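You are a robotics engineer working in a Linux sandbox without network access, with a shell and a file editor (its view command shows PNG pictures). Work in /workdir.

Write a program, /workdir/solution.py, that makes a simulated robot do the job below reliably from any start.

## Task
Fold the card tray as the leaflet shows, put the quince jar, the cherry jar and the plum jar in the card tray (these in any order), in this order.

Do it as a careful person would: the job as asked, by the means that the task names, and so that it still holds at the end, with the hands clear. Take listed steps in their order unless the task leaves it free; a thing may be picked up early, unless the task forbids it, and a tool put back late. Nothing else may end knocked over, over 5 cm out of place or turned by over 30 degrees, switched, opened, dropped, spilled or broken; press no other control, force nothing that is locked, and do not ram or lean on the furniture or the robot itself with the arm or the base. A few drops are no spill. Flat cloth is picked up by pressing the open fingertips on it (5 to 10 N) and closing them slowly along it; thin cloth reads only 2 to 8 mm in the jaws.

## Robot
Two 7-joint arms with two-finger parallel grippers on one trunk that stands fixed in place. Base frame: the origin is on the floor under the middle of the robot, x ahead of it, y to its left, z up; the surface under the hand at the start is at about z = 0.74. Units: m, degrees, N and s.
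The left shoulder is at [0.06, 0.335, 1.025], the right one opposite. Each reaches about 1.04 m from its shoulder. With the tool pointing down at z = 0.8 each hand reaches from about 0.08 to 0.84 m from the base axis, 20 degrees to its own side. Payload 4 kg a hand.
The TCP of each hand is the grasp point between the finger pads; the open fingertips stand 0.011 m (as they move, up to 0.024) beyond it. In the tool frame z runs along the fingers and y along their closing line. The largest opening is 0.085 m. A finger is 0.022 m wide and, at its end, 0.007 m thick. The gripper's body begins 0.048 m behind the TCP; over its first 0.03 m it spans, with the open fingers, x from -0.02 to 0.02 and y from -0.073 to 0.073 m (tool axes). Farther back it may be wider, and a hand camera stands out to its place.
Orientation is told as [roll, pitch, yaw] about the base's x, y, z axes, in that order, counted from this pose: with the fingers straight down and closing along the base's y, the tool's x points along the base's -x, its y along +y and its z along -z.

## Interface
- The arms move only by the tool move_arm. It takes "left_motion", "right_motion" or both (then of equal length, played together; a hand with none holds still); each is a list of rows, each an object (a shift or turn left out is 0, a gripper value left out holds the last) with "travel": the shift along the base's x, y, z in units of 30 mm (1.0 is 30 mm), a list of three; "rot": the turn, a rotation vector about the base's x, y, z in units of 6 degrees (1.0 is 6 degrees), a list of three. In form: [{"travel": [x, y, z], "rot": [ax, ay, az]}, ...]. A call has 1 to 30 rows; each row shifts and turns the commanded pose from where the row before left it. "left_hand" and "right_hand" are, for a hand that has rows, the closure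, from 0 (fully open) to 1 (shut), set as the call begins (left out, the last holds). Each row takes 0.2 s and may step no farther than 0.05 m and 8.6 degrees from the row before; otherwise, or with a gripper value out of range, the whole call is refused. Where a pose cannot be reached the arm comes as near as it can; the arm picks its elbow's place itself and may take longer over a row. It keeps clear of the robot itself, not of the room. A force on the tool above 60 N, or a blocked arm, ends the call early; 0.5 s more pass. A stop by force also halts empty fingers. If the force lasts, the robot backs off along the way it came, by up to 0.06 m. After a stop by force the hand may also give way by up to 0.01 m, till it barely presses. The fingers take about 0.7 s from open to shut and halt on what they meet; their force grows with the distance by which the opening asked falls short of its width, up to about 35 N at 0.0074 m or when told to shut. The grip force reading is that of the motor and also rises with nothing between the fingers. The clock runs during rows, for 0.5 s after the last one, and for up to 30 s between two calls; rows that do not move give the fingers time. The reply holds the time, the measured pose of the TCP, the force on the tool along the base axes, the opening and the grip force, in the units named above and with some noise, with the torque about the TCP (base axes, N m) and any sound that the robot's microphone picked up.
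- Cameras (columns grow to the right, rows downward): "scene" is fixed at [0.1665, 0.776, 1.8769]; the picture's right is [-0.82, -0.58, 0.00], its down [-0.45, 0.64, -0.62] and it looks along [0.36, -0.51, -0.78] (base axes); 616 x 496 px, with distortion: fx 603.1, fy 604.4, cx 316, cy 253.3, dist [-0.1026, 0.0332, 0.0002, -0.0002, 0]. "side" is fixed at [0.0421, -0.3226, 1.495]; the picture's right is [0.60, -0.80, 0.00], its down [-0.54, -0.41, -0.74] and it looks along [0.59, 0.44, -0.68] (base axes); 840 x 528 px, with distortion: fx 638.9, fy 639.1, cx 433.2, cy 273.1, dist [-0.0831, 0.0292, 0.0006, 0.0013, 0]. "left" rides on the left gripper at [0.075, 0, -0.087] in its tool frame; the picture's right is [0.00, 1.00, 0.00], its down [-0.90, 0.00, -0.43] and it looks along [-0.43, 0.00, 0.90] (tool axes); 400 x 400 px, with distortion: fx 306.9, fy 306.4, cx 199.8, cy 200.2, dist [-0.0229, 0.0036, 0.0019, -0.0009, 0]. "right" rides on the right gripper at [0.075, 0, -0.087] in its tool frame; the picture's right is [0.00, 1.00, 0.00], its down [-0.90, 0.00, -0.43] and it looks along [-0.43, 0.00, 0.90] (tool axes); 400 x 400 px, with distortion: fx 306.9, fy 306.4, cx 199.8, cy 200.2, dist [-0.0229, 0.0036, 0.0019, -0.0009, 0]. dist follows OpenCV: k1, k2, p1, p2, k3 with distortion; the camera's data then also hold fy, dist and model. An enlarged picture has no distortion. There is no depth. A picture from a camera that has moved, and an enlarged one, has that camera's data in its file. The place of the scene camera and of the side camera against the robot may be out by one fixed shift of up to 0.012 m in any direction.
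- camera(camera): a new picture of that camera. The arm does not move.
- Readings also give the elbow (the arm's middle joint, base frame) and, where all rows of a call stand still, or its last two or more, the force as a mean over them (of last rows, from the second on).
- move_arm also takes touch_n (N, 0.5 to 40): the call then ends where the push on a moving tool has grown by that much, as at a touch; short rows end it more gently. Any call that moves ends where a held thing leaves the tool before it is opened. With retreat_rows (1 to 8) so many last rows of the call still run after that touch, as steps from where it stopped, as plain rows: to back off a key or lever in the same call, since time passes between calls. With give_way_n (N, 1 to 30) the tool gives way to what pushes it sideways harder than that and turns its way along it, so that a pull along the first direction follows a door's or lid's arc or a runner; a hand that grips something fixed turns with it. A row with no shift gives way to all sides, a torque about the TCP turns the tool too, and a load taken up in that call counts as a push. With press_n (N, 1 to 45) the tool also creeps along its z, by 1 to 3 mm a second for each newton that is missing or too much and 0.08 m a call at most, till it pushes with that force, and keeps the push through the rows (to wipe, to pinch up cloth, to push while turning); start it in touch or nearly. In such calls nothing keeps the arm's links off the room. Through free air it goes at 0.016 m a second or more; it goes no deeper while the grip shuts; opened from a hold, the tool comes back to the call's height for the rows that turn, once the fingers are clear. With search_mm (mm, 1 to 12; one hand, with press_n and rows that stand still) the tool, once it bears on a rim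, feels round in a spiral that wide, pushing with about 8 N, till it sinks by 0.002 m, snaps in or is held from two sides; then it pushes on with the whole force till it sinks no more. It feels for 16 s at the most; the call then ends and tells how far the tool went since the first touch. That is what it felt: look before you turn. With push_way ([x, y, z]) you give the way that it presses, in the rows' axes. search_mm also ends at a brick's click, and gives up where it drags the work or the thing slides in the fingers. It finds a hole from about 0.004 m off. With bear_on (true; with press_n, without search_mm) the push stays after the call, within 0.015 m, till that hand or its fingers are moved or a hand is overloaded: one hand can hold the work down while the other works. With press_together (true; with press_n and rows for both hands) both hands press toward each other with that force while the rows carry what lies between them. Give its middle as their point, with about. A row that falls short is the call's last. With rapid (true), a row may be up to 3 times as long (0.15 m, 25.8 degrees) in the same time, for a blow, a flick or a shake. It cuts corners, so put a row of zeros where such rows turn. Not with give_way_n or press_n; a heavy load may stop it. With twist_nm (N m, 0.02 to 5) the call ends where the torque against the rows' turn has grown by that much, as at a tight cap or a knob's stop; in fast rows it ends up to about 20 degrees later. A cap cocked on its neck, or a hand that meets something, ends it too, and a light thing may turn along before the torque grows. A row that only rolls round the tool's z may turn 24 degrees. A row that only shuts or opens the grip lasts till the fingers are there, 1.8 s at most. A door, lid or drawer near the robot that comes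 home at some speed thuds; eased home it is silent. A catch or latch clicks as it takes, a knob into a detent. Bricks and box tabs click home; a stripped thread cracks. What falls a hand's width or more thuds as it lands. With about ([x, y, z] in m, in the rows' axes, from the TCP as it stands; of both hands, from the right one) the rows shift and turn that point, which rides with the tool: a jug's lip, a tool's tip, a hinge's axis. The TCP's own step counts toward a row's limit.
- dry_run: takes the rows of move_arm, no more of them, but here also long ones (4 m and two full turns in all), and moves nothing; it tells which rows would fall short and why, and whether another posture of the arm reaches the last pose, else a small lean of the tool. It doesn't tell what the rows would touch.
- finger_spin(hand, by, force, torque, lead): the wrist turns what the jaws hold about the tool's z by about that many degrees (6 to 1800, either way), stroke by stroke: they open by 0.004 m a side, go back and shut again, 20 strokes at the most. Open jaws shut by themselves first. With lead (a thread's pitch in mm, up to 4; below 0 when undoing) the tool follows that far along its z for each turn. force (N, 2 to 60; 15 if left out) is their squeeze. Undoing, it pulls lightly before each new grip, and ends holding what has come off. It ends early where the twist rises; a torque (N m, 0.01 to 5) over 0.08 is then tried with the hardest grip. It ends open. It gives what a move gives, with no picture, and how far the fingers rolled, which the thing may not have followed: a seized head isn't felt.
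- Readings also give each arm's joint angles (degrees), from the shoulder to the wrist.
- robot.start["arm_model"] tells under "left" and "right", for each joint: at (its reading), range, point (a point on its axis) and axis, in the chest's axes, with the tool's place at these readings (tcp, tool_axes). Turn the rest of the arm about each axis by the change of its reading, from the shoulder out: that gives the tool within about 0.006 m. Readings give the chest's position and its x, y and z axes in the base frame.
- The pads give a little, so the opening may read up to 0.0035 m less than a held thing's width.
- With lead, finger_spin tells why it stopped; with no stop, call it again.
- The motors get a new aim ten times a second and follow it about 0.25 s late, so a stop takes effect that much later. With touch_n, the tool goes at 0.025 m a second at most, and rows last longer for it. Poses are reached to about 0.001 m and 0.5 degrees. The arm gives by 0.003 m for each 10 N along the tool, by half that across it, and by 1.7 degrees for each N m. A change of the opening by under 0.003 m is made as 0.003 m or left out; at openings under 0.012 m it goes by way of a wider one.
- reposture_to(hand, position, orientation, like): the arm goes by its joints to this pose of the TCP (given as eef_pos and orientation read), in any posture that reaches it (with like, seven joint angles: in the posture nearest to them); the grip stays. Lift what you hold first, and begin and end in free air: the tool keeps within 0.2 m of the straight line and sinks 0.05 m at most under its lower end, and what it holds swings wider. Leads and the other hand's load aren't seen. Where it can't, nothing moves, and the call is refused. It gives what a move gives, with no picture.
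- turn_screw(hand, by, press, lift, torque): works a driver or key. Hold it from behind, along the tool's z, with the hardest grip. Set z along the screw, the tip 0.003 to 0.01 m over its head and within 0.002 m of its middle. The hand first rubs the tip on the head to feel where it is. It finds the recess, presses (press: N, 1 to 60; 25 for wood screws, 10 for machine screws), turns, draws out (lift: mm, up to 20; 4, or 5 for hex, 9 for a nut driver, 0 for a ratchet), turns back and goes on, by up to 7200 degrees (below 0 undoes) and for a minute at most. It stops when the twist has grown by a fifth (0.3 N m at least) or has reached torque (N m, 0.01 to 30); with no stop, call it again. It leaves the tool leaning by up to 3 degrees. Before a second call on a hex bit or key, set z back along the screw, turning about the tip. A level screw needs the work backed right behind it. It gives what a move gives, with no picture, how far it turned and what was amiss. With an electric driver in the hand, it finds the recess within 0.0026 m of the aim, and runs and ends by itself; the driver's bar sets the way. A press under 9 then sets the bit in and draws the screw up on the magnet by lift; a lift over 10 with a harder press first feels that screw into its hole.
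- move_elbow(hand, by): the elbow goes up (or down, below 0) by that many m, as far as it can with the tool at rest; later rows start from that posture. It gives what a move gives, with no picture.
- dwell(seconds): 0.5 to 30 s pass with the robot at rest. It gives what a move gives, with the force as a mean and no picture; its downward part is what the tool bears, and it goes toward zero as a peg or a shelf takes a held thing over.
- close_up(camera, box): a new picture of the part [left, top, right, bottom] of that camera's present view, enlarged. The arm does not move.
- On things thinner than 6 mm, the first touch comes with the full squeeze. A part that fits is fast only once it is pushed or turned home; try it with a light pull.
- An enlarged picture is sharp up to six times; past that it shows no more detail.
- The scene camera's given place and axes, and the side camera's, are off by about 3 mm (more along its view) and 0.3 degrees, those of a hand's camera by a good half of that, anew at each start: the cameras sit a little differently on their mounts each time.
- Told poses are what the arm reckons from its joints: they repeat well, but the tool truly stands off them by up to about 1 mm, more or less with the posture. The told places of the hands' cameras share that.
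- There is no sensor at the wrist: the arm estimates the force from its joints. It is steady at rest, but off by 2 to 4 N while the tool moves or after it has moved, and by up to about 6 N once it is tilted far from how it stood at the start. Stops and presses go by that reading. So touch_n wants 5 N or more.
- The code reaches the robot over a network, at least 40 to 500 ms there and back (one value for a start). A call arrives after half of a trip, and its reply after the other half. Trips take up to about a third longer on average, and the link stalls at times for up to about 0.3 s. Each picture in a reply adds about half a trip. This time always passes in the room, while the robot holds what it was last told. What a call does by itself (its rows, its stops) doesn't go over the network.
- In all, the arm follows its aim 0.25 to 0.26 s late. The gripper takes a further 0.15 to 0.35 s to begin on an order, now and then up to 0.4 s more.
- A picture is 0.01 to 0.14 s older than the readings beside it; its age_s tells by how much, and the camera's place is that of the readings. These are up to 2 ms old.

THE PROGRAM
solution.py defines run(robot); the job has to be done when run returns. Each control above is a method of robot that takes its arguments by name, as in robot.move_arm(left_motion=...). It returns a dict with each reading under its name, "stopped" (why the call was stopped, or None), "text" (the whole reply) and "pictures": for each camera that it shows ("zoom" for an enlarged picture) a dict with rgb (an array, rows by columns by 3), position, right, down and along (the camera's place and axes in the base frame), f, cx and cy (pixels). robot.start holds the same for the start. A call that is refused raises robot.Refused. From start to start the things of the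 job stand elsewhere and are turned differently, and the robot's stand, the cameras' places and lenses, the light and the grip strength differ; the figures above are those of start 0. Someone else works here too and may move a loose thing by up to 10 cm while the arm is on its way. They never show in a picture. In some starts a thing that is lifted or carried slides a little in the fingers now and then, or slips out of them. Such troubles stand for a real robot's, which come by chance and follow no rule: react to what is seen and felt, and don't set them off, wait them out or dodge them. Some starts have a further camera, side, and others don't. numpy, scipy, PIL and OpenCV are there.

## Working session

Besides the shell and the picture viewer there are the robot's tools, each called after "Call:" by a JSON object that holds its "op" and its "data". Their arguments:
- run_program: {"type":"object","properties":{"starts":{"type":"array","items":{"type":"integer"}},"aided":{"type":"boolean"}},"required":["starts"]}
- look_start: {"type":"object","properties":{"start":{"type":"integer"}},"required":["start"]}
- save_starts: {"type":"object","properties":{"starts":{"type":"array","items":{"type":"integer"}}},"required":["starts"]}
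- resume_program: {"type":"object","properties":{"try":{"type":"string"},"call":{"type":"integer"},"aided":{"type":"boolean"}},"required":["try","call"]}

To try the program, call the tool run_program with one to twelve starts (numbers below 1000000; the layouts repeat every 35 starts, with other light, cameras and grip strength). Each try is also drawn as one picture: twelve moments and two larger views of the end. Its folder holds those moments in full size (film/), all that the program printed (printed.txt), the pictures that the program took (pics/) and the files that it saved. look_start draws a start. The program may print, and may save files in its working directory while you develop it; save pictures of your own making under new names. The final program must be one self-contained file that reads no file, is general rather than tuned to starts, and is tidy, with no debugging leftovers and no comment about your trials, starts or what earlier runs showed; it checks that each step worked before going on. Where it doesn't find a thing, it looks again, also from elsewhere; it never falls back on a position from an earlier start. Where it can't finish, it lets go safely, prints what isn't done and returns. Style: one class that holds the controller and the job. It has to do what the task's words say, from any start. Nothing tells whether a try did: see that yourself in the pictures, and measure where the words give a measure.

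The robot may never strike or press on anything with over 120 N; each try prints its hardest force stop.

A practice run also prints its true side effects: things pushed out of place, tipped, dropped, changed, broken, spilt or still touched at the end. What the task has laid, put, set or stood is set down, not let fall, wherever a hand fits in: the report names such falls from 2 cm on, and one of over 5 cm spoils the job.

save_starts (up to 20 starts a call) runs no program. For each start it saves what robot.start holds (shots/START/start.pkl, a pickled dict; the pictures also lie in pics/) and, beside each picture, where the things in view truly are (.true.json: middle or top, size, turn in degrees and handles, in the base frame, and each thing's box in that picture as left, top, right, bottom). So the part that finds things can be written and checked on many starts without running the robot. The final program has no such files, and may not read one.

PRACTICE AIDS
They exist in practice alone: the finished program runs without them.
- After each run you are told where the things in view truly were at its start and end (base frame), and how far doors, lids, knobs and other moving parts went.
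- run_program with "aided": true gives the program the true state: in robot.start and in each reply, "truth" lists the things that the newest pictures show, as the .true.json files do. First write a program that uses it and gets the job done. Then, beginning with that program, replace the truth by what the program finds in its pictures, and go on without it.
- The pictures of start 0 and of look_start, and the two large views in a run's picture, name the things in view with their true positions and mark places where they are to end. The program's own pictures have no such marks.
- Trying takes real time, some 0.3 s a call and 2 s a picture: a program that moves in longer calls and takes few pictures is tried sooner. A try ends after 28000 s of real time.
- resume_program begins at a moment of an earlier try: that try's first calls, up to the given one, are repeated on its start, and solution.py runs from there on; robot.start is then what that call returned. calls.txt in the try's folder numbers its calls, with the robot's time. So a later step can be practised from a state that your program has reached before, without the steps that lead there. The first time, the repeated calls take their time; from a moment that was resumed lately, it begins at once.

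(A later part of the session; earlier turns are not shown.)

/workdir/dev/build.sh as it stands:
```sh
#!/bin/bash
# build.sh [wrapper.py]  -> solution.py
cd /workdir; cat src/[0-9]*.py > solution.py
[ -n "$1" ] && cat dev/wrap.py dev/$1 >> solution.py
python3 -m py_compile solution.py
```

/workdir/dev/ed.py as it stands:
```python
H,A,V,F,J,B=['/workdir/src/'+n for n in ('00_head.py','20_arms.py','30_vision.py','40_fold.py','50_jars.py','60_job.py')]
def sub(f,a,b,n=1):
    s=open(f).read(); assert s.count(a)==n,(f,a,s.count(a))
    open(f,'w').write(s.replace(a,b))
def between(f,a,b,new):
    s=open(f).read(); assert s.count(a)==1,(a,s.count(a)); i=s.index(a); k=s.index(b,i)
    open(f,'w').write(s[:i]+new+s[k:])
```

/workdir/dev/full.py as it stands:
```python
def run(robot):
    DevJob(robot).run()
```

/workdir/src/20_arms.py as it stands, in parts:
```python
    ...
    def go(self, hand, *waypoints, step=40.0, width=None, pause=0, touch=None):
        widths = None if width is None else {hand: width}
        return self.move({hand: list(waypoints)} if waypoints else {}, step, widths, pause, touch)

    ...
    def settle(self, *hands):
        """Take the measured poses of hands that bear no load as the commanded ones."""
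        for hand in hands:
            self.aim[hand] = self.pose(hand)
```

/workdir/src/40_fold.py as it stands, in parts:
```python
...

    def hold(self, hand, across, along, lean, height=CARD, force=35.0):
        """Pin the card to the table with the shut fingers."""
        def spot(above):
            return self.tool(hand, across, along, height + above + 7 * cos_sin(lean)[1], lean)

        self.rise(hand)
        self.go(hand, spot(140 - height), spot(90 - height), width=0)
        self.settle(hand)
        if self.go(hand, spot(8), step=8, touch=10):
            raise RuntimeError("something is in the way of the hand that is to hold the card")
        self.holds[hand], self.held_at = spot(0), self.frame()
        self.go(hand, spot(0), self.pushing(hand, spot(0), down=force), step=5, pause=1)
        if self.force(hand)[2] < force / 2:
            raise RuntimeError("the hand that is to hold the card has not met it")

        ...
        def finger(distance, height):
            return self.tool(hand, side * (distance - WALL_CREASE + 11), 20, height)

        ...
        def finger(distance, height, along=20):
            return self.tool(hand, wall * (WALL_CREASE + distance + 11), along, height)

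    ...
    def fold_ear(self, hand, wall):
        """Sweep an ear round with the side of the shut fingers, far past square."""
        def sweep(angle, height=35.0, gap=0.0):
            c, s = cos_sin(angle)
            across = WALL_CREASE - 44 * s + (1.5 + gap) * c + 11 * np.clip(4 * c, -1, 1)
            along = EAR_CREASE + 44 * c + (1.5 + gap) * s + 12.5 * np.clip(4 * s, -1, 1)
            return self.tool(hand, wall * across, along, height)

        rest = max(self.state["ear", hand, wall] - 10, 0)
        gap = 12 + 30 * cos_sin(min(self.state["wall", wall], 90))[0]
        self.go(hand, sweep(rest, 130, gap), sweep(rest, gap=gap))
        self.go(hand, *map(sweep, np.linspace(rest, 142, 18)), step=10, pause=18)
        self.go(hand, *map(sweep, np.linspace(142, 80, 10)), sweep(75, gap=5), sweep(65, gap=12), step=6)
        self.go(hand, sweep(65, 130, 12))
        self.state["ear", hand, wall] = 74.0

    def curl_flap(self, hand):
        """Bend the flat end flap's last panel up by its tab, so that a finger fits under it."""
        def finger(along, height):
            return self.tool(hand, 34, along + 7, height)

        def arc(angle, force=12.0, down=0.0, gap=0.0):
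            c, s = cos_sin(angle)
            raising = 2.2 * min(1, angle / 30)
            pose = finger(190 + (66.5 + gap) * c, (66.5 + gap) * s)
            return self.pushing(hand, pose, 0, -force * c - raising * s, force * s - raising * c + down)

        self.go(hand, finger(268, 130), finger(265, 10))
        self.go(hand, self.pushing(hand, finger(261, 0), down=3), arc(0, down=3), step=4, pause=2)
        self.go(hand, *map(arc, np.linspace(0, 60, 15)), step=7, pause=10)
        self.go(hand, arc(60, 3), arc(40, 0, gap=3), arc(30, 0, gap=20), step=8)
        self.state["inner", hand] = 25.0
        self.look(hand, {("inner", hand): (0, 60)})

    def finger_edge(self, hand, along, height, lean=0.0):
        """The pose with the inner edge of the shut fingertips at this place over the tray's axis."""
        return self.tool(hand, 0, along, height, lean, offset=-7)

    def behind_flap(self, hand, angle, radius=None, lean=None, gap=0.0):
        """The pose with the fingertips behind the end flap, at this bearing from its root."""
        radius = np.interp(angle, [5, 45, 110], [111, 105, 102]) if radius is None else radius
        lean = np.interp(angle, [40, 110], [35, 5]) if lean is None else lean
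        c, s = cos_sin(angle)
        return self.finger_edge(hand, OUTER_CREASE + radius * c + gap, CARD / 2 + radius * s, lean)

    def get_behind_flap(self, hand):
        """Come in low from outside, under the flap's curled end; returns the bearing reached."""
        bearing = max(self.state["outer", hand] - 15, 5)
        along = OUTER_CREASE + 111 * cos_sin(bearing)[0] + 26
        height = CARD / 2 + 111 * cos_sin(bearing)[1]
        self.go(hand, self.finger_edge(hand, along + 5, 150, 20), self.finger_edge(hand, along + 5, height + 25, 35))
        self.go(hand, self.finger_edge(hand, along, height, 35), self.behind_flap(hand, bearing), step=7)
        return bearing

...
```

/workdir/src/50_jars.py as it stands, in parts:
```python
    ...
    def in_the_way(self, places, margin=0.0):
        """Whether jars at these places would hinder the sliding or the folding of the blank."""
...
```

```bash
cd /workdir; cat > /tmp/p.py <<'E'
import sys; sys.path.insert(0,'dev')
from ed import *
sub(V,'''                self.settle(hand)
                return standing
''','''                self.settle(hand)
                if len(self.locked) < 2 and any(self.in_the_way(self.jars[name], -10) for name in standing):
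                    raise RuntimeError("a jar has been moved into the way")
                return standing
''')
sub(F,'''    def hold(self, hand, across''','''    def descend(self, hand, *waypoints, touch=14):
        """Lower a hand through what should be free air, feeling for anything that is there after all."""
        if self.go(hand, *waypoints, step=8, touch=touch):
            raise RuntimeError(f"something is in the way of the {hand} hand")

    def hold(self, hand, across''')
sub(F,'''        if self.go(hand, spot(8), step=8, touch=10):
            raise RuntimeError("something is in the way of the hand that is to hold the card")
''','''        self.descend(hand, spot(8), touch=10)
''')
sub(F,'''        self.go(hand, sweep(rest, 130, gap), sweep(rest, gap=gap))
''','''        self.go(hand, sweep(rest, 130, gap), sweep(rest, 90, gap))
        self.descend(hand, sweep(rest, gap=gap))
''')
sub(F,'''        self.go(hand, finger(268, 130), finger(265, 10))
''','''        self.go(hand, finger(268, 130), finger(267, 90))
        self.descend(hand, finger(265, 10))
''')
sub(F,'''        self.go(hand, self.finger_edge(hand, along + 5, 150, 20), self.finger_edge(hand, along + 5, height + 25, 35))
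        self.go(hand, self.finger_edge(hand, along, height, 35), self.behind_flap(hand, bearing), step=7)
''','''        self.go(hand, self.finger_edge(hand, along + 5, 150, 20), self.finger_edge(hand, along + 5, max(height + 25, 85), 35))
        self.descend(hand, self.finger_edge(hand, along + 5, height + 25, 35), self.finger_edge(hand, along, height, 35))
        self.go(hand, self.behind_flap(hand, bearing), step=7)
''')
E
python3 /tmp/p.py; dev/build.sh full.py; cat dev/res.sh dev/res.py; grep -n "get_behind_flap" runs/080_start69/log.txt | cut -c1-150
```

```text
#!/bin/bash
# res.sh RUN CALL [wrapper] -> solution.py resuming from the state saved at that STEP
cd /workdir; dev/build.sh ${3:-resume.py}; D=$(ls -d runs/$1*|head -1)
python3 - "$D" "$2" <<'P'
import sys,pickle,base64,zlib
f=open(sys.argv[1]+'/state.pkl','rb')
while True:
    n,st,d=pickle.load(f)
    if n==int(sys.argv[2]): break
print('resume at',n,st)
open('solution.py','a').write(f"\nimport base64,zlib\nSAVED=pickle.loads(zlib.decompress(base64.b64decode({base64.b64encode(zlib.compress(pickle.dumps((n,d)))) !r})))\n")
P
import sys,glob,pickle,re
D=glob.glob(f'/workdir/runs/{sys.argv[1]}*/')[0]; n=int(sys.argv[2])
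k=sum(1 for l in open(D+'calls.txt') if 'move_arm' in l and int(l.split()[0])<=n)
f=open(D+'raw.pkl','rb'); recs=[]
while True:
    try: recs.append(pickle.load(f))
    except EOFError: break
tot=sum(1 for l in open(D+'calls.txt') if 'move_arm' in l)
tag,hs,cmd,r=recs[k-1-(tot-len(recs))]
print('RESUME=',{h:(p.tolist(),R.tolist()) for h,(p,R) in cmd.items()},' #',tag)
168:[190] get_behind_flap R(0,-270.0,32.4) F(1,0,4)  NW=74 FW=74 LNE=74 LFE=75 RNE=74 RFE=76 RI=23 |-1,-1,1 a-0 
169:[191] get_behind_flap R(-0,-239.6,7.5) F(0,-1,4)  NW=74 FW=74 LNE=74 LFE=75 RNE=74 RFE=76 RO=3 RT=4 RI=28 |-1,-1,1 a-0 
195:[219] get_behind_flap L(1,270.6,31.6) F(1,0,-1)  NW=72 FW=72 LNE=74 LFE=75? RNE=74 RFE=76 LI=25 RO=50 RT=3 RI=25 |-3,-1,1 a-1 
196:[220] get_behind_flap L(0,240.1,6.6) F(1,1,0)  NW=72 FW=72 LNE=74 LFE=75 RNE=74 RFE=76 LO=2 LT=2 LI=28 RO=50 RT=3 RI=25? |-3,-1,1 a-1 
219:[245] get_behind_flap L(1,258.9,72.2) F(2,-1,0)  NW=86 FW=88 LNE=82 LFE=84? RNE=86 RFE=88 LO=40 LT=1 LI=26 RO=50 RT=3 RI=25 |-3,-1,1 a-1 
220:[246] get_behind_flap L(0,225.4,46.0) F(1,1,0)  NW=86? FW=88 LNE=82 LFE=84 RNE=86 RFE=88 LO=40 LT=1 LI=26 RO=50 RT=3 RI=25 |-3,-1,1 a-1 
267:[295] get_behind_flap R(-1,-256.4,75.4) F(1,-3,4)  NW=87 FW=88 LNE=90 LFE=90 RNE=83? RFE=84 LO=90 LT=94 LI=87 RO=40 RT=2 RI=24 |-2,-1,2 a-1 
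268:[296] get_behind_flap R(-1,-223.6,49.0) F(1,-2,5)  NW=87? FW=88 LNE=90 LFE=90 RNE=83 RFE=84 LO=90 LT=94 LI=87 RO=40 RT=2 RI=24 |-2,-1,2 a-1 
```

Call:
{"op": "run_program", "data": {"starts": [68,70,71,72,73,74,75,76,77,78], "aided": true}}

```text
start 68: the program ran to its end; ended at 861 s after 386 calls; force stops 0; side effects: none; picture: runs/081_start68/film.png
truly, at the start (base frame, m): card tray middle [0.496, -0.053, 0.741], turned 76.0 degrees; quince jar middle [0.463, 0.364, 0.776], turned 145.0 degrees; card tray inside top [0.492, -0.052, 0.743], turned 76.0 degrees; cherry jar middle [0.573, -0.446, 0.776], turned -119.0 degrees; plum jar middle [0.594, -0.331, 0.776], turned -144.0 degrees; card tray right wall top middle [0.542, 0.131, 0.741], turned to 0.0 degrees (shut 90.0, open 0.0); card tray right outer wall middle [0.533, 0.097, 0.741], turned to 0.0 degrees (shut 90.0, open 0.0); card tray right inner wall middle [0.55, 0.164, 0.741], turned to 0.0 degrees (shut 90.0, open 0.0); card tray right back ear middle [0.438, 0.116, 0.741], turned to 0.0 degrees (shut 90.0, open 0.0); card tray right front ear middle [0.626, 0.069, 0.741], turned to 0.0 degrees (shut 90.0, open 0.0); card tray left inner wall middle [0.441, -0.271, 0.741], turned to 0.0 degrees (shut 90.0, open 0.0); card tray left wall top middle [0.45, -0.237, 0.741], turned to 0.0 degrees (shut 90.0, open 0.0); card tray left front ear middle [0.553, -0.222, 0.741], turned to 0.0 degrees (shut 90.0, open 0.0); card tray left outer wall middle [0.458, -0.204, 0.741], turned to 0.0 degrees (shut 90.0, open 0.0); card tray back wall middle [0.4, -0.029, 0.741], turned to 0.0 degrees (shut 90.0, open 0.0); card tray front wall middle [0.591, -0.077, 0.741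], turned to 0.0 degrees (shut 90.0, open 0.0)
truly, at the end (base frame, m): card tray middle [0.471, 0.068, 0.741], turned 89.0 degrees; quince jar middle [0.473, 0.137, 0.779], turned 174.0 degrees; card tray inside top [0.467, 0.068, 0.743], turned 89.0 degrees; cherry jar middle [0.473, -0.001, 0.779], turned -149.0 degrees; plum jar middle [0.473, 0.068, 0.779], turned -174.0 degrees; card tray left wall top middle [0.47, -0.052, 0.804], turned to 91.6 degrees (shut 90.0, open 0.0); card tray right wall top middle [0.473, 0.189, 0.804], turned to 93.4 degrees (shut 90.0, open 0.0); card tray right back ear middle [0.436, 0.189, 0.772], turned to 89.6 degrees (shut 90.0, open 0.0); card tray left back ear middle [0.433, -0.051, 0.772], turned to 89.6 degrees (shut 90.0, open 0.0); card tray left outer wall middle [0.47, -0.055, 0.773], turned to 89.6 degrees (shut 90.0, open 0.0); card tray right outer wall middle [0.473, 0.192, 0.773], turned to 89.6 degrees (shut 90.0, open 0.0); card tray left inner wall middle [0.47, -0.048, 0.773], turned to 87.7 degrees (shut 90.0, open 0.0); card tray right inner wall middle [0.472, 0.185, 0.773], turned to 85.9 degrees (shut 90.0, open 0.0); card tray left front ear middle [0.506, -0.052, 0.772], turned to 89.6 degrees (shut 90.0, open 0.0); card tray right front ear middle [0.509, 0.188, 0.772], turned to 89.6 degrees (shut 90.0, open 0.0); card tray back wall middle [0.404, 0.069, 0.773], turned to 89.4 degrees (shut 90.0, open 0.0)
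truly, parts that move: card tray right wall top turns from 90 (shut) to 0 (open) degrees: 0 at the start, -0.4 to 99.5 on the way, 93.4 at the end; card tray right outer wall turns from 90 (shut) to 0 (open) degrees: 0 at the start, 0 to 91.1 on the way, 89.6 at the end; card tray right inner wall turns from 90 (shut) to 0 (open) degrees: 0 at the start, 0 to 109.6 on the way, 85.9 at the end; card tray right back ear turns from 90 (shut) to 0 (open) degrees: 0 at the start, 0 to 128.8 on the way, 89.6 at the end; card tray right front ear turns from 90 (shut) to 0 (open) degrees: 0 at the start, -0.7 to 129.4 on the way, 89.6 at the end; card tray left inner wall turns from 90 (shut) to 0 (open) degrees: 0 at the start, 0 to 109.2 on the way, 87.7 at the end; card tray left wall top turns from 90 (shut) to 0 (open) degrees: 0 at the start, 0 to 98.6 on the way, 91.6 at the end; card tray left front ear turns from 90 (shut) to 0 (open) degrees: 0 at the start, -0.7 to 130.9 on the way, 89.6 at the end

start 70: the program ran to its end; ended at 824 s after 413 calls; force stops 0; side effects: none; picture: runs/081_start70/film.png
truly, at the start (base frame, m): card tray middle [0.611, -0.013, 0.742], turned -61.0 degrees; quince jar middle [0.62, 0.437, 0.776], turned -82.0 degrees; card tray inside top [0.615, -0.011, 0.743], turned -61.0 degrees; cherry jar middle [0.808, -0.19, 0.777], turned -172.0 degrees; plum jar middle [0.768, -0.283, 0.776], turned 26.0 degrees; card tray right front ear middle [0.599, -0.191, 0.742], turned to 0.0 degrees (shut 90.0, open 0.0); card tray front wall middle [0.525, -0.061, 0.742], turned to -0.0 degrees (shut 90.0, open 0.0); card tray right outer wall middle [0.686, -0.149, 0.742], turned to -0.0 degrees (shut 90.0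, open 0.0); card tray right wall top middle [0.703, -0.179, 0.741], turned to -0.0 degrees (shut 90.0, open 0.0); card tray right inner wall middle [0.72, -0.209, 0.741], turned to 0.0 degrees (shut 90.0, open 0.0); card tray left inner wall middle [0.503, 0.183, 0.742], turned to -0.0 degrees (shut 90.0, open 0.0); card tray left wall top middle [0.519, 0.153, 0.742], turned to -0.0 degrees (shut 90.0, open 0.0); card tray left outer wall middle [0.536, 0.122, 0.742], turned to 0.0 degrees (shut 90.0, open 0.0); card tray left front ear middle [0.454, 0.071, 0.742], turned to -0.0 degrees (shut 90.0, open 0.0); card tray left back ear middle [0.623, 0.165, 0.742], turned to 0.0 degrees (shut 90.0, open 0.0); card tray right back ear middle [0.769, -0.097, 0.741], turned to 0.0 degrees (shut 90.0, open 0.0)
truly, at the end (base frame, m): card tray middle [0.568, 0.068, 0.741], turned -88.0 degrees; quince jar middle [0.568, 0.135, 0.779], turned -50.0 degrees; card tray inside top [0.572, 0.068, 0.743], turned -88.0 degrees; cherry jar middle [0.573, -0.001, 0.779], turned 160.0 degrees; plum jar middle [0.571, 0.067, 0.779], turned -2.0 degrees; card tray left wall top middle [0.564, 0.188, 0.804], turned to 94.7 degrees (shut 90.0, open 0.0); card tray right wall top middle [0.573, -0.053, 0.804], turned to 91.2 degrees (shut 90.0, open 0.0); card tray left front ear middle [0.527, 0.186, 0.772], turned to 89.6 degrees (shut 90.0, open 0.0); card tray left outer wall middle [0.563, 0.191, 0.773], turned to 89.6 degrees (shut 90.0, open 0.0); card tray right front ear middle [0.536, -0.054, 0.772], turned to 89.6 degrees (shut 90.0, open 0.0); card tray right outer wall middle [0.573, -0.056, 0.773], turned to 89.6 degrees (shut 90.0, open 0.0); card tray left inner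 wall middle [0.564, 0.184, 0.773], turned to 84.6 degrees (shut 90.0, open 0.0); card tray right inner wall middle [0.573, -0.049, 0.773], turned to 88.2 degrees (shut 90.0, open 0.0); card tray left back ear middle [0.6, 0.189, 0.772], turned to 89.6 degrees (shut 90.0, open 0.0); card tray right back ear middle [0.61, -0.051, 0.772], turned to 89.6 degrees (shut 90.0, open 0.0); card tray front wall middle [0.501, 0.065, 0.773], turned to 89.4 degrees (shut 90.0, open 0.0)
truly, parts that move: card tray right front ear turns from 90 (shut) to 0 (open) degrees: 0 at the start, -0.1 to 128.4 on the way, 89.6 at the end; card tray front wall turns from 90 (shut) to 0 (open) degrees: -0 at the start, -0 to 133.5 on the way, 89.4 at the end; card tray right outer wall turns from 90 (shut) to 0 (open) degrees: -0 at the start, -0 to 91.2 on the way, 89.6 at the end; card tray right wall top turns from 90 (shut) to 0 (open) degrees: -0 at the start, -0 to 99.5 on the way, 91.2 at the end; card tray right inner wall turns from 90 (shut) to 0 (open) degrees: 0 at the start, 0 to 100.5 on the way, 88.2 at the end; card tray left inner wall turns from 90 (shut) to 0 (open) degrees: -0 at the start, -0 to 104.8 on the way, 84.6 at the end; card tray left wall top turns from 90 (shut) to 0 (open) degrees: -0 at the start, -0.2 to 98.6 on the way, 94.7 at the end; card tray left outer wall turns from 90 (shut) to 0 (open) degrees: 0 at the start, 0 to 91.5 on the way, 89.6 at the end

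start 71: the program ran to its end; ended at 950 s after 415 calls; force stops 0; side effects: none; picture: runs/081_start71/film.png
truly, at the start (base frame, m): card tray middle [0.614, -0.017, 0.741], turned 65.0 degrees; quince jar middle [0.593, 0.339, 0.776], turned 22.0 degrees; card tray inside top [0.61, -0.016, 0.743], turned 65.0 degrees; cherry jar middle [0.619, -0.319, 0.776], turned -16.0 degrees; plum jar middle [0.749, -0.3, 0.776], turned 88.0 degrees; card tray right back ear middle [0.59, 0.159, 0.741], turned to 0.0 degrees (shut 90.0, open 0.0); card tray left inner wall middle [0.518, -0.22, 0.741], turned to 0.0 degrees (shut 90.0, open 0.0); card tray back wall middle [0.525, 0.024, 0.741], turned to 0.0 degrees (shut 90.0, open 0.0); card tray left wall top middle [0.533, -0.189, 0.741], turned to 0.0 degrees (shut 90.0, open 0.0); card tray right outer wall middle [0.68, 0.123, 0.741], turned to 0.0 degrees (shut 90.0, open 0.0); card tray right wall top middle [0.695, 0.154, 0.741], turned to 0.0 degrees (shut 90.0, open 0.0); card tray left outer wall middle [0.547, -0.158, 0.741], turned to 0.0 degrees (shut 90.0, open 0.0); card tray right inner wall middle [0.709, 0.185, 0.741], turned to 0.0 degrees (shut 90.0, open 0.0); card tray left front ear middle [0.637, -0.194, 0.741], turned to 0.0 degrees (shut 90.0, open 0.0); card tray left back ear middle [0.462, -0.112, 0.741], turned to 0.0 degrees (shut 90.0, open 0.0); card tray right front ear middle [0.765, 0.077, 0.741], turned to 0.0 degrees (shut 90.0, open 0.0)
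truly, at the end (base frame, m): card tray middle [0.564, 0.067, 0.741], turned 90.0 degrees; quince jar middle [0.566, 0.137, 0.779], turned 52.0 degrees; card tray inside top [0.56, 0.067, 0.743], turned 90.0 degrees; cherry jar middle [0.566, -0.004, 0.779], turned -45.0 degrees; plum jar middle [0.566, 0.067, 0.779], turned 59.0 degrees; card tray left wall top middle [0.564, -0.053, 0.804], turned to 90.6 degrees (shut 90.0, open 0.0); card tray right wall top middle [0.565, 0.187, 0.804], turned to 94.6 degrees (shut 90.0, open 0.0); card tray right back ear middle [0.528, 0.187, 0.772], turned to 89.6 degrees (shut 90.0, open 0.0); card tray left back ear middle [0.527, -0.053, 0.772], turned to 89.6 degrees (shut 90.0, open 0.0); card tray left outer wall middle [0.564, -0.057, 0.773], turned to 89.6 degrees (shut 90.0, open 0.0); card tray right outer wall middle [0.565, 0.19, 0.773], turned to 89.6 degrees (shut 90.0, open 0.0); card tray left inner wall middle [0.564, -0.05, 0.773], turned to 88.8 degrees (shut 90.0, open 0.0); card tray right inner wall middle [0.565, 0.183, 0.773], turned to 84.7 degrees (shut 90.0, open 0.0); card tray left front ear middle [0.601, -0.053, 0.772], turned to 89.6 degrees (shut 90.0, open 0.0); card tray right front ear middle [0.602, 0.187, 0.772], turned to 89.6 degrees (shut 90.0, open 0.0); card tray back wall middle [0.498, 0.067, 0.773], turned to 89.4 degrees (shut 90.0, open 0.0)
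truly, parts that move: card tray right back ear turns from 90 (shut) to 0 (open) degrees: 0 at the start, -1.3 to 130 on the way, 89.6 at the end; card tray left inner wall turns from 90 (shut) to 0 (open) degrees: 0 at the start, 0 to 106.3 on the way, 88.8 at the end; card tray back wall turns from 90 (shut) to 0 (open) degrees: 0 at the start, -0.1 to 134.9 on the way, 89.4 at the end; card tray left wall top turns from 90 (shut) to 0 (open) degrees: 0 at the start, -0.4 to 99.5 on the way, 90.6 at the end; card tray right outer wall turns from 90 (shut) to 0 (open) degrees: 0 at the start, 0 to 91 on the way, 89.6 at the end; card tray right wall top turns from 90 (shut) to 0 (open) degrees: 0 at the start, -0.1 to 97.9 on the way, 94.6 at the end; card tray left outer wall turns from 90 (shut) to 0 (open) degrees: 0 at the start, 0 to 91.1 on the way, 89.6 at the end; card tray right inner wall turns from 90 (shut) to 0 (open) degrees: 0 at the start, 0 to 99 on the way, 84.7 at the end

start 72: the program ran to its end; ended at 819 s after 389 calls; force stops 0; side effects: none; picture: runs/081_start72/film.png
truly, at the start (base frame, m): card tray middle [0.681, 0.056, 0.741], turned -85.0 degrees; quince jar middle [0.56, 0.27, 0.776], turned 3.0 degrees; card tray inside top [0.684, 0.057, 0.743], turned -85.0 degrees; cherry jar middle [0.683, -0.369, 0.776], turned -121.0 degrees; plum jar middle [0.585, -0.349, 0.776], turned -165.0 degrees; card tray left front ear middle [0.572, 0.198, 0.741], turned to 0.0 degrees (shut 90.0, open 0.0); card tray front wall middle [0.583, 0.048, 0.741], turned to 0.0 degrees (shut 90.0, open 0.0); card tray left outer wall middle [0.668, 0.211, 0.741], turned to 0.0 degrees (shut 90.0, open 0.0); card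 tray left wall top middle [0.665, 0.246, 0.741], turned to 0.0 degrees (shut 90.0, open 0.0); card tray left inner wall middle [0.662, 0.28, 0.741], turned to 0.0 degrees (shut 90.0, open 0.0); card tray left back ear middle [0.765, 0.214, 0.741], turned to 0.0 degrees (shut 90.0, open 0.0); card tray right front ear middle [0.597, -0.101, 0.741], turned to 0.0 degrees (shut 90.0, open 0.0); card tray back wall middle [0.778, 0.065, 0.741], turned to 0.0 degrees (shut 90.0, open 0.0); card tray right outer wall middle [0.693, -0.098, 0.741], turned to 0.0 degrees (shut 90.0, open 0.0); card tray right inner wall middle [0.699, -0.167, 0.741], turned to 0.0 degrees (shut 90.0, open 0.0); card tray right wall top middle [0.696, -0.133, 0.741], turned to 0.0 degrees (shut 90.0, open 0.0)
truly, at the end (base frame, m): card tray middle [0.566, 0.065, 0.741], turned -89.0 degrees; quince jar middle [0.568, 0.134, 0.779], turned 34.0 degrees; card tray inside top [0.57, 0.066, 0.743], turned -89.0 degrees; cherry jar middle [0.569, -0.004, 0.779], turned -149.0 degrees; plum jar middle [0.57, 0.066, 0.779], turned 167.0 degrees; card tray left wall top middle [0.563, 0.186, 0.804], turned to 94.8 degrees (shut 90.0, open 0.0); card tray right wall top middle [0.569, -0.055, 0.804], turned to 94.7 degrees (shut 90.0, open 0.0); card tray left front ear middle [0.526, 0.185, 0.772], turned to 89.6 degrees (shut 90.0, open 0.0); card tray left outer wall middle [0.563, 0.189, 0.773], turned to 89.6 degrees (shut 90.0, open 0.0); card tray right front ear middle [0.532, -0.056, 0.772], turned to 89.6 degrees (shut 90.0, open 0.0); card tray right outer wall middle [0.569, -0.058, 0.773], turned to 89.6 degrees (shut 90.0, open 0.0); card tray left inner wall middle [0.563, 0.182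, 0.773], turned to 84.5 degrees (shut 90.0, open 0.0); card tray right inner wall middle [0.569, -0.051, 0.773], turned to 84.6 degrees (shut 90.0, open 0.0); card tray left back ear middle [0.6, 0.186, 0.771], turned to 89.6 degrees (shut 90.0, open 0.0); card tray right back ear middle [0.605, -0.054, 0.771], turned to 89.6 degrees (shut 90.0, open 0.0); card tray front wall middle [0.499, 0.064, 0.773], turned to 89.4 degrees (shut 90.0, open 0.0)
truly, parts that move: card tray left front ear turns from 90 (shut) to 0 (open) degrees: 0 at the start, 0 to 128.7 on the way, 89.6 at the end; card tray front wall turns from 90 (shut) to 0 (open) degrees: 0 at the start, 0 to 134 on the way, 89.4 at the end; card tray left outer wall turns from 90 (shut) to 0 (open) degrees: 0 at the start, 0 to 92.1 on the way, 89.6 at the end; card tray left wall top turns from 90 (shut) to 0 (open) degrees: 0 at the start, -0.4 to 98.7 on the way, 94.8 at the end; card tray left inner wall turns from 90 (shut) to 0 (open) degrees: 0 at the start, 0 to 100.9 on the way, 84.5 at the end; card tray left back ear turns from 90 (shut) to 0 (open) degrees: 0 at the start, -0.8 to 131.6 on the way, 89.6 at the end; card tray right front ear turns from 90 (shut) to 0 (open) degrees: 0 at the start, 0 to 128.3 on the way, 89.6 at the end; card tray back wall turns from 90 (shut) to 0 (open) degrees: 0 at the start, 0 to 134.5 on the way, 90.6 at the end

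start 73: the program ran to its end; ended at 917 s after 407 calls; force stops 0; side effects: none; picture: runs/081_start73/film.png
truly, at the start (base frame, m): card tray middle [0.646, -0.154, 0.741], turned -78.0 degrees; quince jar middle [0.518, 0.135, 0.776], turned -6.0 degrees; card tray inside top [0.65, -0.154, 0.743], turned -78.0 degrees; cherry jar middle [0.581, -0.517, 0.776], turned -112.0 degrees; plum jar middle [0.738, -0.451, 0.776], turned 128.0 degrees; card tray left front ear middle [0.521, -0.028, 0.741], turned to 0.0 degrees (shut 90.0, open 0.0); card tray right front ear middle [0.583, -0.321, 0.741], turned to 0.0 degrees (shut 90.0, open 0.0); card tray left inner wall middle [0.6, 0.065, 0.741], turned to 0.0 degrees (shut 90.0, open 0.0); card tray left wall top middle [0.607, 0.031, 0.741], turned to 0.0 degrees (shut 90.0, open 0.0); card tray left outer wall middle [0.614, -0.003, 0.741], turned to 0.0 degrees (shut 90.0, open 0.0); card tray right inner wall middle [0.693, -0.374, 0.741], turned to 0.0 degrees (shut 90.0, open 0.0); card tray right wall top middle [0.686, -0.34, 0.741], turned to 0.0 degrees (shut 90.0, open 0.0); card tray front wall middle [0.55, -0.175, 0.741], turned to 0.0 degrees (shut 90.0, open 0.0); card tray right outer wall middle [0.679, -0.306, 0.741], turned to 0.0 degrees (shut 90.0, open 0.0); card tray left back ear middle [0.71, 0.012, 0.741], turned to 0.0 degrees (shut 90.0, open 0.0)
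truly, at the end (base frame, m): card tray middle [0.567, 0.071, 0.741], turned -90.0 degrees; quince jar middle [0.57, 0.142, 0.779], turned 25.0 degrees; card tray inside top [0.571, 0.071, 0.743], turned -90.0 degrees; cherry jar middle [0.57, -0.001, 0.779], turned -141.0 degrees; plum jar middle [0.57, 0.075, 0.779], turned 100.0 degrees; card tray right wall top middle [0.568, -0.05, 0.804], turned to 93.7 degrees (shut 90.0, open 0.0); card tray left wall top middle [0.566, 0.191, 0.804], turned to 94.5 degrees (shut 90.0, open 0.0); card tray right outer wall middle [0.568, -0.053, 0.773], turned to 89.6 degrees (shut 90.0, open 0.0); card tray left front ear middle [0.529, 0.19, 0.772], turned to 89.6 degrees (shut 90.0, open 0.0); card tray left outer wall middle [0.566, 0.194, 0.773], turned to 89.6 degrees (shut 90.0, open 0.0); card tray right inner wall middle [0.568, -0.046, 0.773], turned to 85.6 degrees (shut 90.0, open 0.0); card tray left inner wall middle [0.566, 0.187, 0.773], turned to 84.8 degrees (shut 90.0, open 0.0); card tray right back ear middle [0.605, -0.049, 0.772], turned to 89.6 degrees (shut 90.0, open 0.0); card tray left back ear middle [0.603, 0.191, 0.772], turned to 89.6 degrees (shut 90.0, open 0.0); card tray front wall middle [0.5, 0.07, 0.773], turned to 89.4 degrees (shut 90.0, open 0.0); card tray back wall middle [0.634, 0.071, 0.773], turned to 89.3 degrees (shut 90.0, open 0.0)
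truly, parts that move: card tray left front ear turns from 90 (shut) to 0 (open) degrees: 0 at the start, 0 to 129.1 on the way, 89.6 at the end; card tray right front ear turns from 90 (shut) to 0 (open) degrees: 0 at the start, 0 to 130.1 on the way, 89.6 at the end; card tray left inner wall turns from 90 (shut) to 0 (open) degrees: 0 at the start, 0 to 100.8 on the way, 84.8 at the end; card tray left wall top turns from 90 (shut) to 0 (open) degrees: 0 at the start, 0 to 98.8 on the way, 94.5 at the end; card tray left outer wall turns from 90 (shut) to 0 (open) degrees: 0 at the start, 0 to 90.4 on the way, 89.6 at the end; card tray right inner wall turns from 90 (shut) to 0 (open) degrees: 0 at the start, 0 to 110.4 on the way, 85.6 at the end; card tray right wall top turns from 90 (shut) to 0 (open) degrees: 0 at the start, -0.4 to 99.3 on the way, 93.7 at the end; card tray front wall turns from 90 (shut) to 0 (open) degrees: 0 at the start, 0 to 133.5 on the way, 89.4 at the end

start 74: the program ran to its end; ended at 876 s after 429 calls; force stops 0; side effects: none; picture: runs/081_start74/film.png
truly, at the start (base frame, m): card tray middle [0.65, -0.043, 0.741], turned 82.0 degrees; quince jar middle [0.625, 0.313, 0.776], turned 97.0 degrees; card tray inside top [0.646, -0.043, 0.743], turned 82.0 degrees; cherry jar middle [0.544, -0.328, 0.776], turned 52.0 degrees; plum jar middle [0.769, -0.277, 0.776], turned -91.0 degrees; card tray left back ear middle [0.532, -0.177, 0.741], turned to 0.0 degrees (shut 90.0, open 0.0); card tray left inner wall middle [0.617, -0.265, 0.741], turned to 0.0 degrees (shut 90.0, open 0.0); card tray left wall top middle [0.622, -0.231, 0.741], turned to 0.0 degrees (shut 90.0, open 0.0);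 card tray left outer wall middle [0.627, -0.197, 0.741], turned to 0.0 degrees (shut 90.0, open 0.0); card tray right back ear middle [0.576, 0.119, 0.741], turned to 0.0 degrees (shut 90.0, open 0.0); card tray right wall top middle [0.678, 0.144, 0.741], turned to 0.0 degrees (shut 90.0, open 0.0); card tray right inner wall middle [0.683, 0.178, 0.741], turned to 0.0 degrees (shut 90.0, open 0.0); card tray back wall middle [0.552, -0.029, 0.741], turned to 0.0 degrees (shut 90.0, open 0.0); card tray right outer wall middle [0.672, 0.11, 0.741], turned to 0.0 degrees (shut 90.0, open 0.0); card tray left front ear middle [0.723, -0.206, 0.741], turned to 0.0 degrees (shut 90.0, open 0.0); card tray right front ear middle [0.767, 0.09, 0.741], turned to 0.0 degrees (shut 90.0, open 0.0)
truly, at the end (base frame, m): card tray middle [0.52, 0.07, 0.741], turned 90.0 degrees; quince jar middle [0.523, 0.14, 0.779], turned 127.0 degrees; card tray inside top [0.516, 0.07, 0.743], turned 90.0 degrees; cherry jar middle [0.52, 0.071, 0.779], turned 22.0 degrees; plum jar middle [0.52, -0.002, 0.779], turned -121.0 degrees; card tray left wall top middle [0.519, -0.05, 0.804], turned to 94.7 degrees (shut 90.0, open 0.0); card tray right wall top middle [0.52, 0.191, 0.804], turned to 94.8 degrees (shut 90.0, open 0.0); card tray left back ear middle [0.483, -0.05, 0.772], turned to 89.6 degrees (shut 90.0, open 0.0); card tray left outer wall middle [0.519, -0.053, 0.773], turned to 89.6 degrees (shut 90.0, open 0.0); card tray right back ear middle [0.484, 0.191, 0.772], turned to 89.6 degrees (shut 90.0, open 0.0); card tray right outer wall middle [0.52, 0.194, 0.773], turned to 89.6 degrees (shut 90.0, open 0.0); card tray left inner wall middle [0.519, -0.046, 0.773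], turned to 84.6 degrees (shut 90.0, open 0.0); card tray right inner wall middle [0.52, 0.187, 0.773], turned to 85.1 degrees (shut 90.0, open 0.0); card tray left front ear middle [0.556, -0.05, 0.772], turned to 89.6 degrees (shut 90.0, open 0.0); card tray right front ear middle [0.557, 0.19, 0.772], turned to 89.6 degrees (shut 90.0, open 0.0); card tray back wall middle [0.453, 0.071, 0.773], turned to 90.0 degrees (shut 90.0, open 0.0)
truly, parts that move: card tray left back ear turns from 90 (shut) to 0 (open) degrees: 0 at the start, -0.8 to 130.9 on the way, 89.6 at the end; card tray left inner wall turns from 90 (shut) to 0 (open) degrees: 0 at the start, 0 to 100.1 on the way, 84.6 at the end; card tray left wall top turns from 90 (shut) to 0 (open) degrees: 0 at the start, 0 to 98.9 on the way, 94.7 at the end; card tray left outer wall turns from 90 (shut) to 0 (open) degrees: 0 at the start, 0 to 90.9 on the way, 89.6 at the end; card tray right back ear turns from 90 (shut) to 0 (open) degrees: 0 at the start, -0.8 to 129.1 on the way, 89.6 at the end; card tray right wall top turns from 90 (shut) to 0 (open) degrees: 0 at the start, -0.6 to 98.4 on the way, 94.8 at the end; card tray right inner wall turns from 90 (shut) to 0 (open) degrees: 0 at the start, 0 to 100.6 on the way, 85.1 at the end; card tray back wall turns from 90 (shut) to 0 (open) degrees: 0 at the start, 0 to 134.6 on the way, 90 at the end

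start 75: the program ran to its end; ended at 987 s after 425 calls; force stops 0; side effects: none; picture: runs/081_start75/film.png
truly, at the start (base frame, m): card tray middle [0.536, 0.052, 0.741], turned 59.0 degrees; quince jar middle [0.668, 0.397, 0.776], turned -146.0 degrees; card tray inside top [0.533, 0.054, 0.743], turned 59.0 degrees; cherry jar middle [0.65, -0.385, 0.776], turned -118.0 degrees; plum jar middle [0.477, -0.305, 0.776], turned 45.0 degrees; card tray right back ear middle [0.529, 0.23, 0.741], turned to 0.0 degrees (shut 90.0, open 0.0); card tray right outer wall middle [0.615, 0.185, 0.741], turned to 0.0 degrees (shut 90.0, open 0.0); card tray back wall middle [0.452, 0.102, 0.741], turned to 0.0 degrees (shut 90.0, open 0.0); card tray right wall top middle [0.633, 0.215, 0.741], turned to 0.0 degrees (shut 90.0, open 0.0); card tray right inner wall middle [0.65, 0.245, 0.741], turned to 0.0 degrees (shut 90.0, open 0.0); card tray right front ear middle [0.696, 0.132, 0.741], turned to 0.0 degrees (shut 90.0, open 0.0); card tray left front ear middle [0.543, -0.127, 0.741], turned to 0.0 degrees (shut 90.0, open 0.0); card tray left inner wall middle [0.422, -0.141, 0.741], turned to 0.0 degrees (shut 90.0, open 0.0); card tray left wall top middle [0.44, -0.112, 0.741], turned to 0.0 degrees (shut 90.0, open 0.0); card tray left outer wall middle [0.457, -0.082, 0.741], turned to 0.0 degrees (shut 90.0, open 0.0); card tray front wall middle [0.621, 0.002, 0.741], turned to 0.0 degrees (shut 90.0, open 0.0)
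truly, at the end (base frame, m): card tray middle [0.474, 0.072, 0.741], turned 88.0 degrees; quince jar middle [0.48, 0.143, 0.779], turned -118.0 degrees; card tray inside top [0.47, 0.072, 0.743], turned 88.0 degrees; cherry jar middle [0.473, 0.002, 0.779], turned -150.0 degrees; plum jar middle [0.478, 0.073, 0.779], turned 11.0 degrees; card tray left wall top middle [0.47, -0.048, 0.804], turned to 93.7 degrees (shut 90.0, open 0.0); card tray right wall top middle [0.478, 0.192, 0.804], turned to 93.7 degrees (shut 90.0, open 0.0); card tray left back ear middle [0.434, -0.047, 0.771], turned to 89.6 degrees (shut 90.0, open 0.0); card tray left outer wall middle [0.47, -0.052, 0.773], turned to 89.6 degrees (shut 90.0, open 0.0); card tray right back ear middle [0.442, 0.193, 0.771], turned to 89.6 degrees (shut 90.0, open 0.0); card tray right outer wall middle [0.479, 0.195, 0.773], turned to 89.6 degrees (shut 90.0, open 0.0); card tray left inner wall middle [0.47, -0.045, 0.773], turned to 85.7 degrees (shut 90.0, open 0.0); card tray right inner wall middle [0.478, 0.188, 0.773], turned to 85.7 degrees (shut 90.0, open 0.0); card tray left front ear middle [0.506, -0.05, 0.772], turned to 89.6 degrees (shut 90.0, open 0.0); card tray right front ear middle [0.515, 0.19, 0.772], turned to 89.6 degrees (shut 90.0, open 0.0); card tray back wall middle [0.408, 0.074, 0.773], turned to 90.7 degrees (shut 90.0, open 0.0)
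truly, parts that move: card tray right back ear turns from 90 (shut) to 0 (open) degrees: 0 at the start, -0.1 to 129.2 on the way, 89.6 at the end; card tray right outer wall turns from 90 (shut) to 0 (open) degrees: 0 at the start, 0 to 90.9 on the way, 89.6 at the end; card tray back wall turns from 90 (shut) to 0 (open) degrees: 0 at the start, 0 to 134.1 on the way, 90.7 at the end; card tray right wall top turns from 90 (shut) to 0 (open) degrees: 0 at the start, 0 to 98.1 on the way, 93.7 at the end; card tray right inner wall turns from 90 (shut) to 0 (open) degrees: 0 at the start, 0 to 110.6 on the way, 85.7 at the end; card tray right front ear turns from 90 (shut) to 0 (open) degrees: 0 at the start, -2.5 to 128.2 on the way, 89.6 at the end; card tray left front ear turns from 90 (shut) to 0 (open) degrees: 0 at the start, -2.5 to 131.9 on the way, 89.6 at the end; card tray left inner wall turns from 90 (shut) to 0 (open) degrees: 0 at the start, 0 to 107.2 on the way, 85.7 at the end

start 76: the program ran to its end; ended at 923 s after 460 calls; force stops 0; side effects: none; picture: runs/081_start76/film.png
truly, at the start (base frame, m): card tray middle [0.53, -0.079, 0.741], turned -95.0 degrees; quince jar middle [0.368, 0.153, 0.776], turned 95.0 degrees; card tray inside top [0.534, -0.079, 0.743], turned -95.0 degrees; cherry jar middle [0.365, -0.442, 0.776], turned 163.0 degrees; plum jar middle [0.649, -0.503, 0.776], turned -61.0 degrees; card tray left outer wall middle [0.544, 0.075, 0.741], turned to 0.0 degrees (shut 90.0, open 0.0); card tray left wall top middle [0.547, 0.11, 0.741], turned to 0.0 degrees (shut 90.0, open 0.0); card tray right inner wall middle [0.509, -0.302, 0.741], turned to 0.0 degrees (shut 90.0,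 open 0.0); card tray left back ear middle [0.64, 0.061, 0.741], turned to 0.0 degrees (shut 90.0, open 0.0); card tray left front ear middle [0.447, 0.079, 0.741], turned to 0.0 degrees (shut 90.0, open 0.0); card tray back wall middle [0.627, -0.088, 0.741], turned to 0.0 degrees (shut 90.0, open 0.0); card tray front wall middle [0.432, -0.07, 0.741], turned to 0.0 degrees (shut 90.0, open 0.0); card tray left inner wall middle [0.55, 0.144, 0.741], turned to 0.0 degrees (shut 90.0, open 0.0); card tray right wall top middle [0.512, -0.268, 0.741], turned to 0.0 degrees (shut 90.0, open 0.0); leaflet middle [0.834, -0.059, 0.873], turned -76.0 degrees; card tray right outer wall middle [0.515, -0.233, 0.741], turned to 0.0 degrees (shut 90.0, open 0.0)
truly, at the end (base frame, m): card tray middle [0.421, 0.072, 0.741], turned -91.0 degrees; quince jar middle [0.513, 0.385, 0.776], turned 94.0 degrees; card tray inside top [0.425, 0.071, 0.743], turned -91.0 degrees; cherry jar middle [0.365, -0.442, 0.776], turned 163.0 degrees; plum jar middle [0.649, -0.503, 0.776], turned -61.0 degrees; card tray right inner wall middle [0.419, -0.113, 0.819], turned to 26.1 degrees (shut 90.0, open 0.0); card tray left inner wall middle [0.422, 0.207, 0.809], turned to 73.2 degrees (shut 90.0, open 0.0); card tray left wall top middle [0.423, 0.235, 0.794], turned to 32.8 degrees (shut 90.0, open 0.0); card tray right wall top middle [0.419, -0.1, 0.787], turned to 1.2 degrees (shut 90.0, open 0.0); card tray right front ear middle [0.374, -0.056, 0.778], turned to 74.2 degrees (shut 90.0, open 0.0); card tray left front ear middle [0.377, 0.199, 0.778], turned to 76.2 degrees (shut 90.0, open 0.0); card tray right outer wall middle [0.419, -0.075, 0.763], turned to 43.2 degrees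 (shut 90.0, open 0.0); card tray left outer wall middle [0.422, 0.215, 0.766], turned to 50.4 degrees (shut 90.0, open 0.0); card tray right back ear middle [0.465, -0.057, 0.778], turned to 75.2 degrees (shut 90.0, open 0.0); card tray left back ear middle [0.467, 0.198, 0.778], turned to 76.6 degrees (shut 90.0, open 0.0); card tray front wall middle [0.347, 0.072, 0.772], turned to 76.2 degrees (shut 90.0, open 0.0)
truly, parts that move: card tray left outer wall turns from 90 (shut) to 0 (open) degrees: 0 at the start, 0 to 91.8 on the way, 50.4 at the end; card tray left wall top turns from 90 (shut) to 0 (open) degrees: 0 at the start, 0 to 59.3 on the way, 32.8 at the end; card tray right inner wall turns from 90 (shut) to 0 (open) degrees: 0 at the start, 0 to 53.2 on the way, 26.1 at the end; card tray left back ear turns from 90 (shut) to 0 (open) degrees: 0 at the start, -0.4 to 132 on the way, 76.6 at the end; card tray left front ear turns from 90 (shut) to 0 (open) degrees: 0 at the start, 0 to 129.9 on the way, 76.2 at the end; card tray back wall turns from 90 (shut) to 0 (open) degrees: 0 at the start, 0 to 134.4 on the way, 76.7 at the end; card tray front wall turns from 90 (shut) to 0 (open) degrees: 0 at the start, 0 to 133.7 on the way, 76.2 at the end; card tray left inner wall turns from 90 (shut) to 0 (open) degrees: 0 at the start, 0 to 129.4 on the way, 73.2 at the end
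Not done, nor anything after it: roll and lock the left end

start 77: the program ran to its end; ended at 858 s after 386 calls; force stops 0; side effects: none; picture: runs/081_start77/film.png
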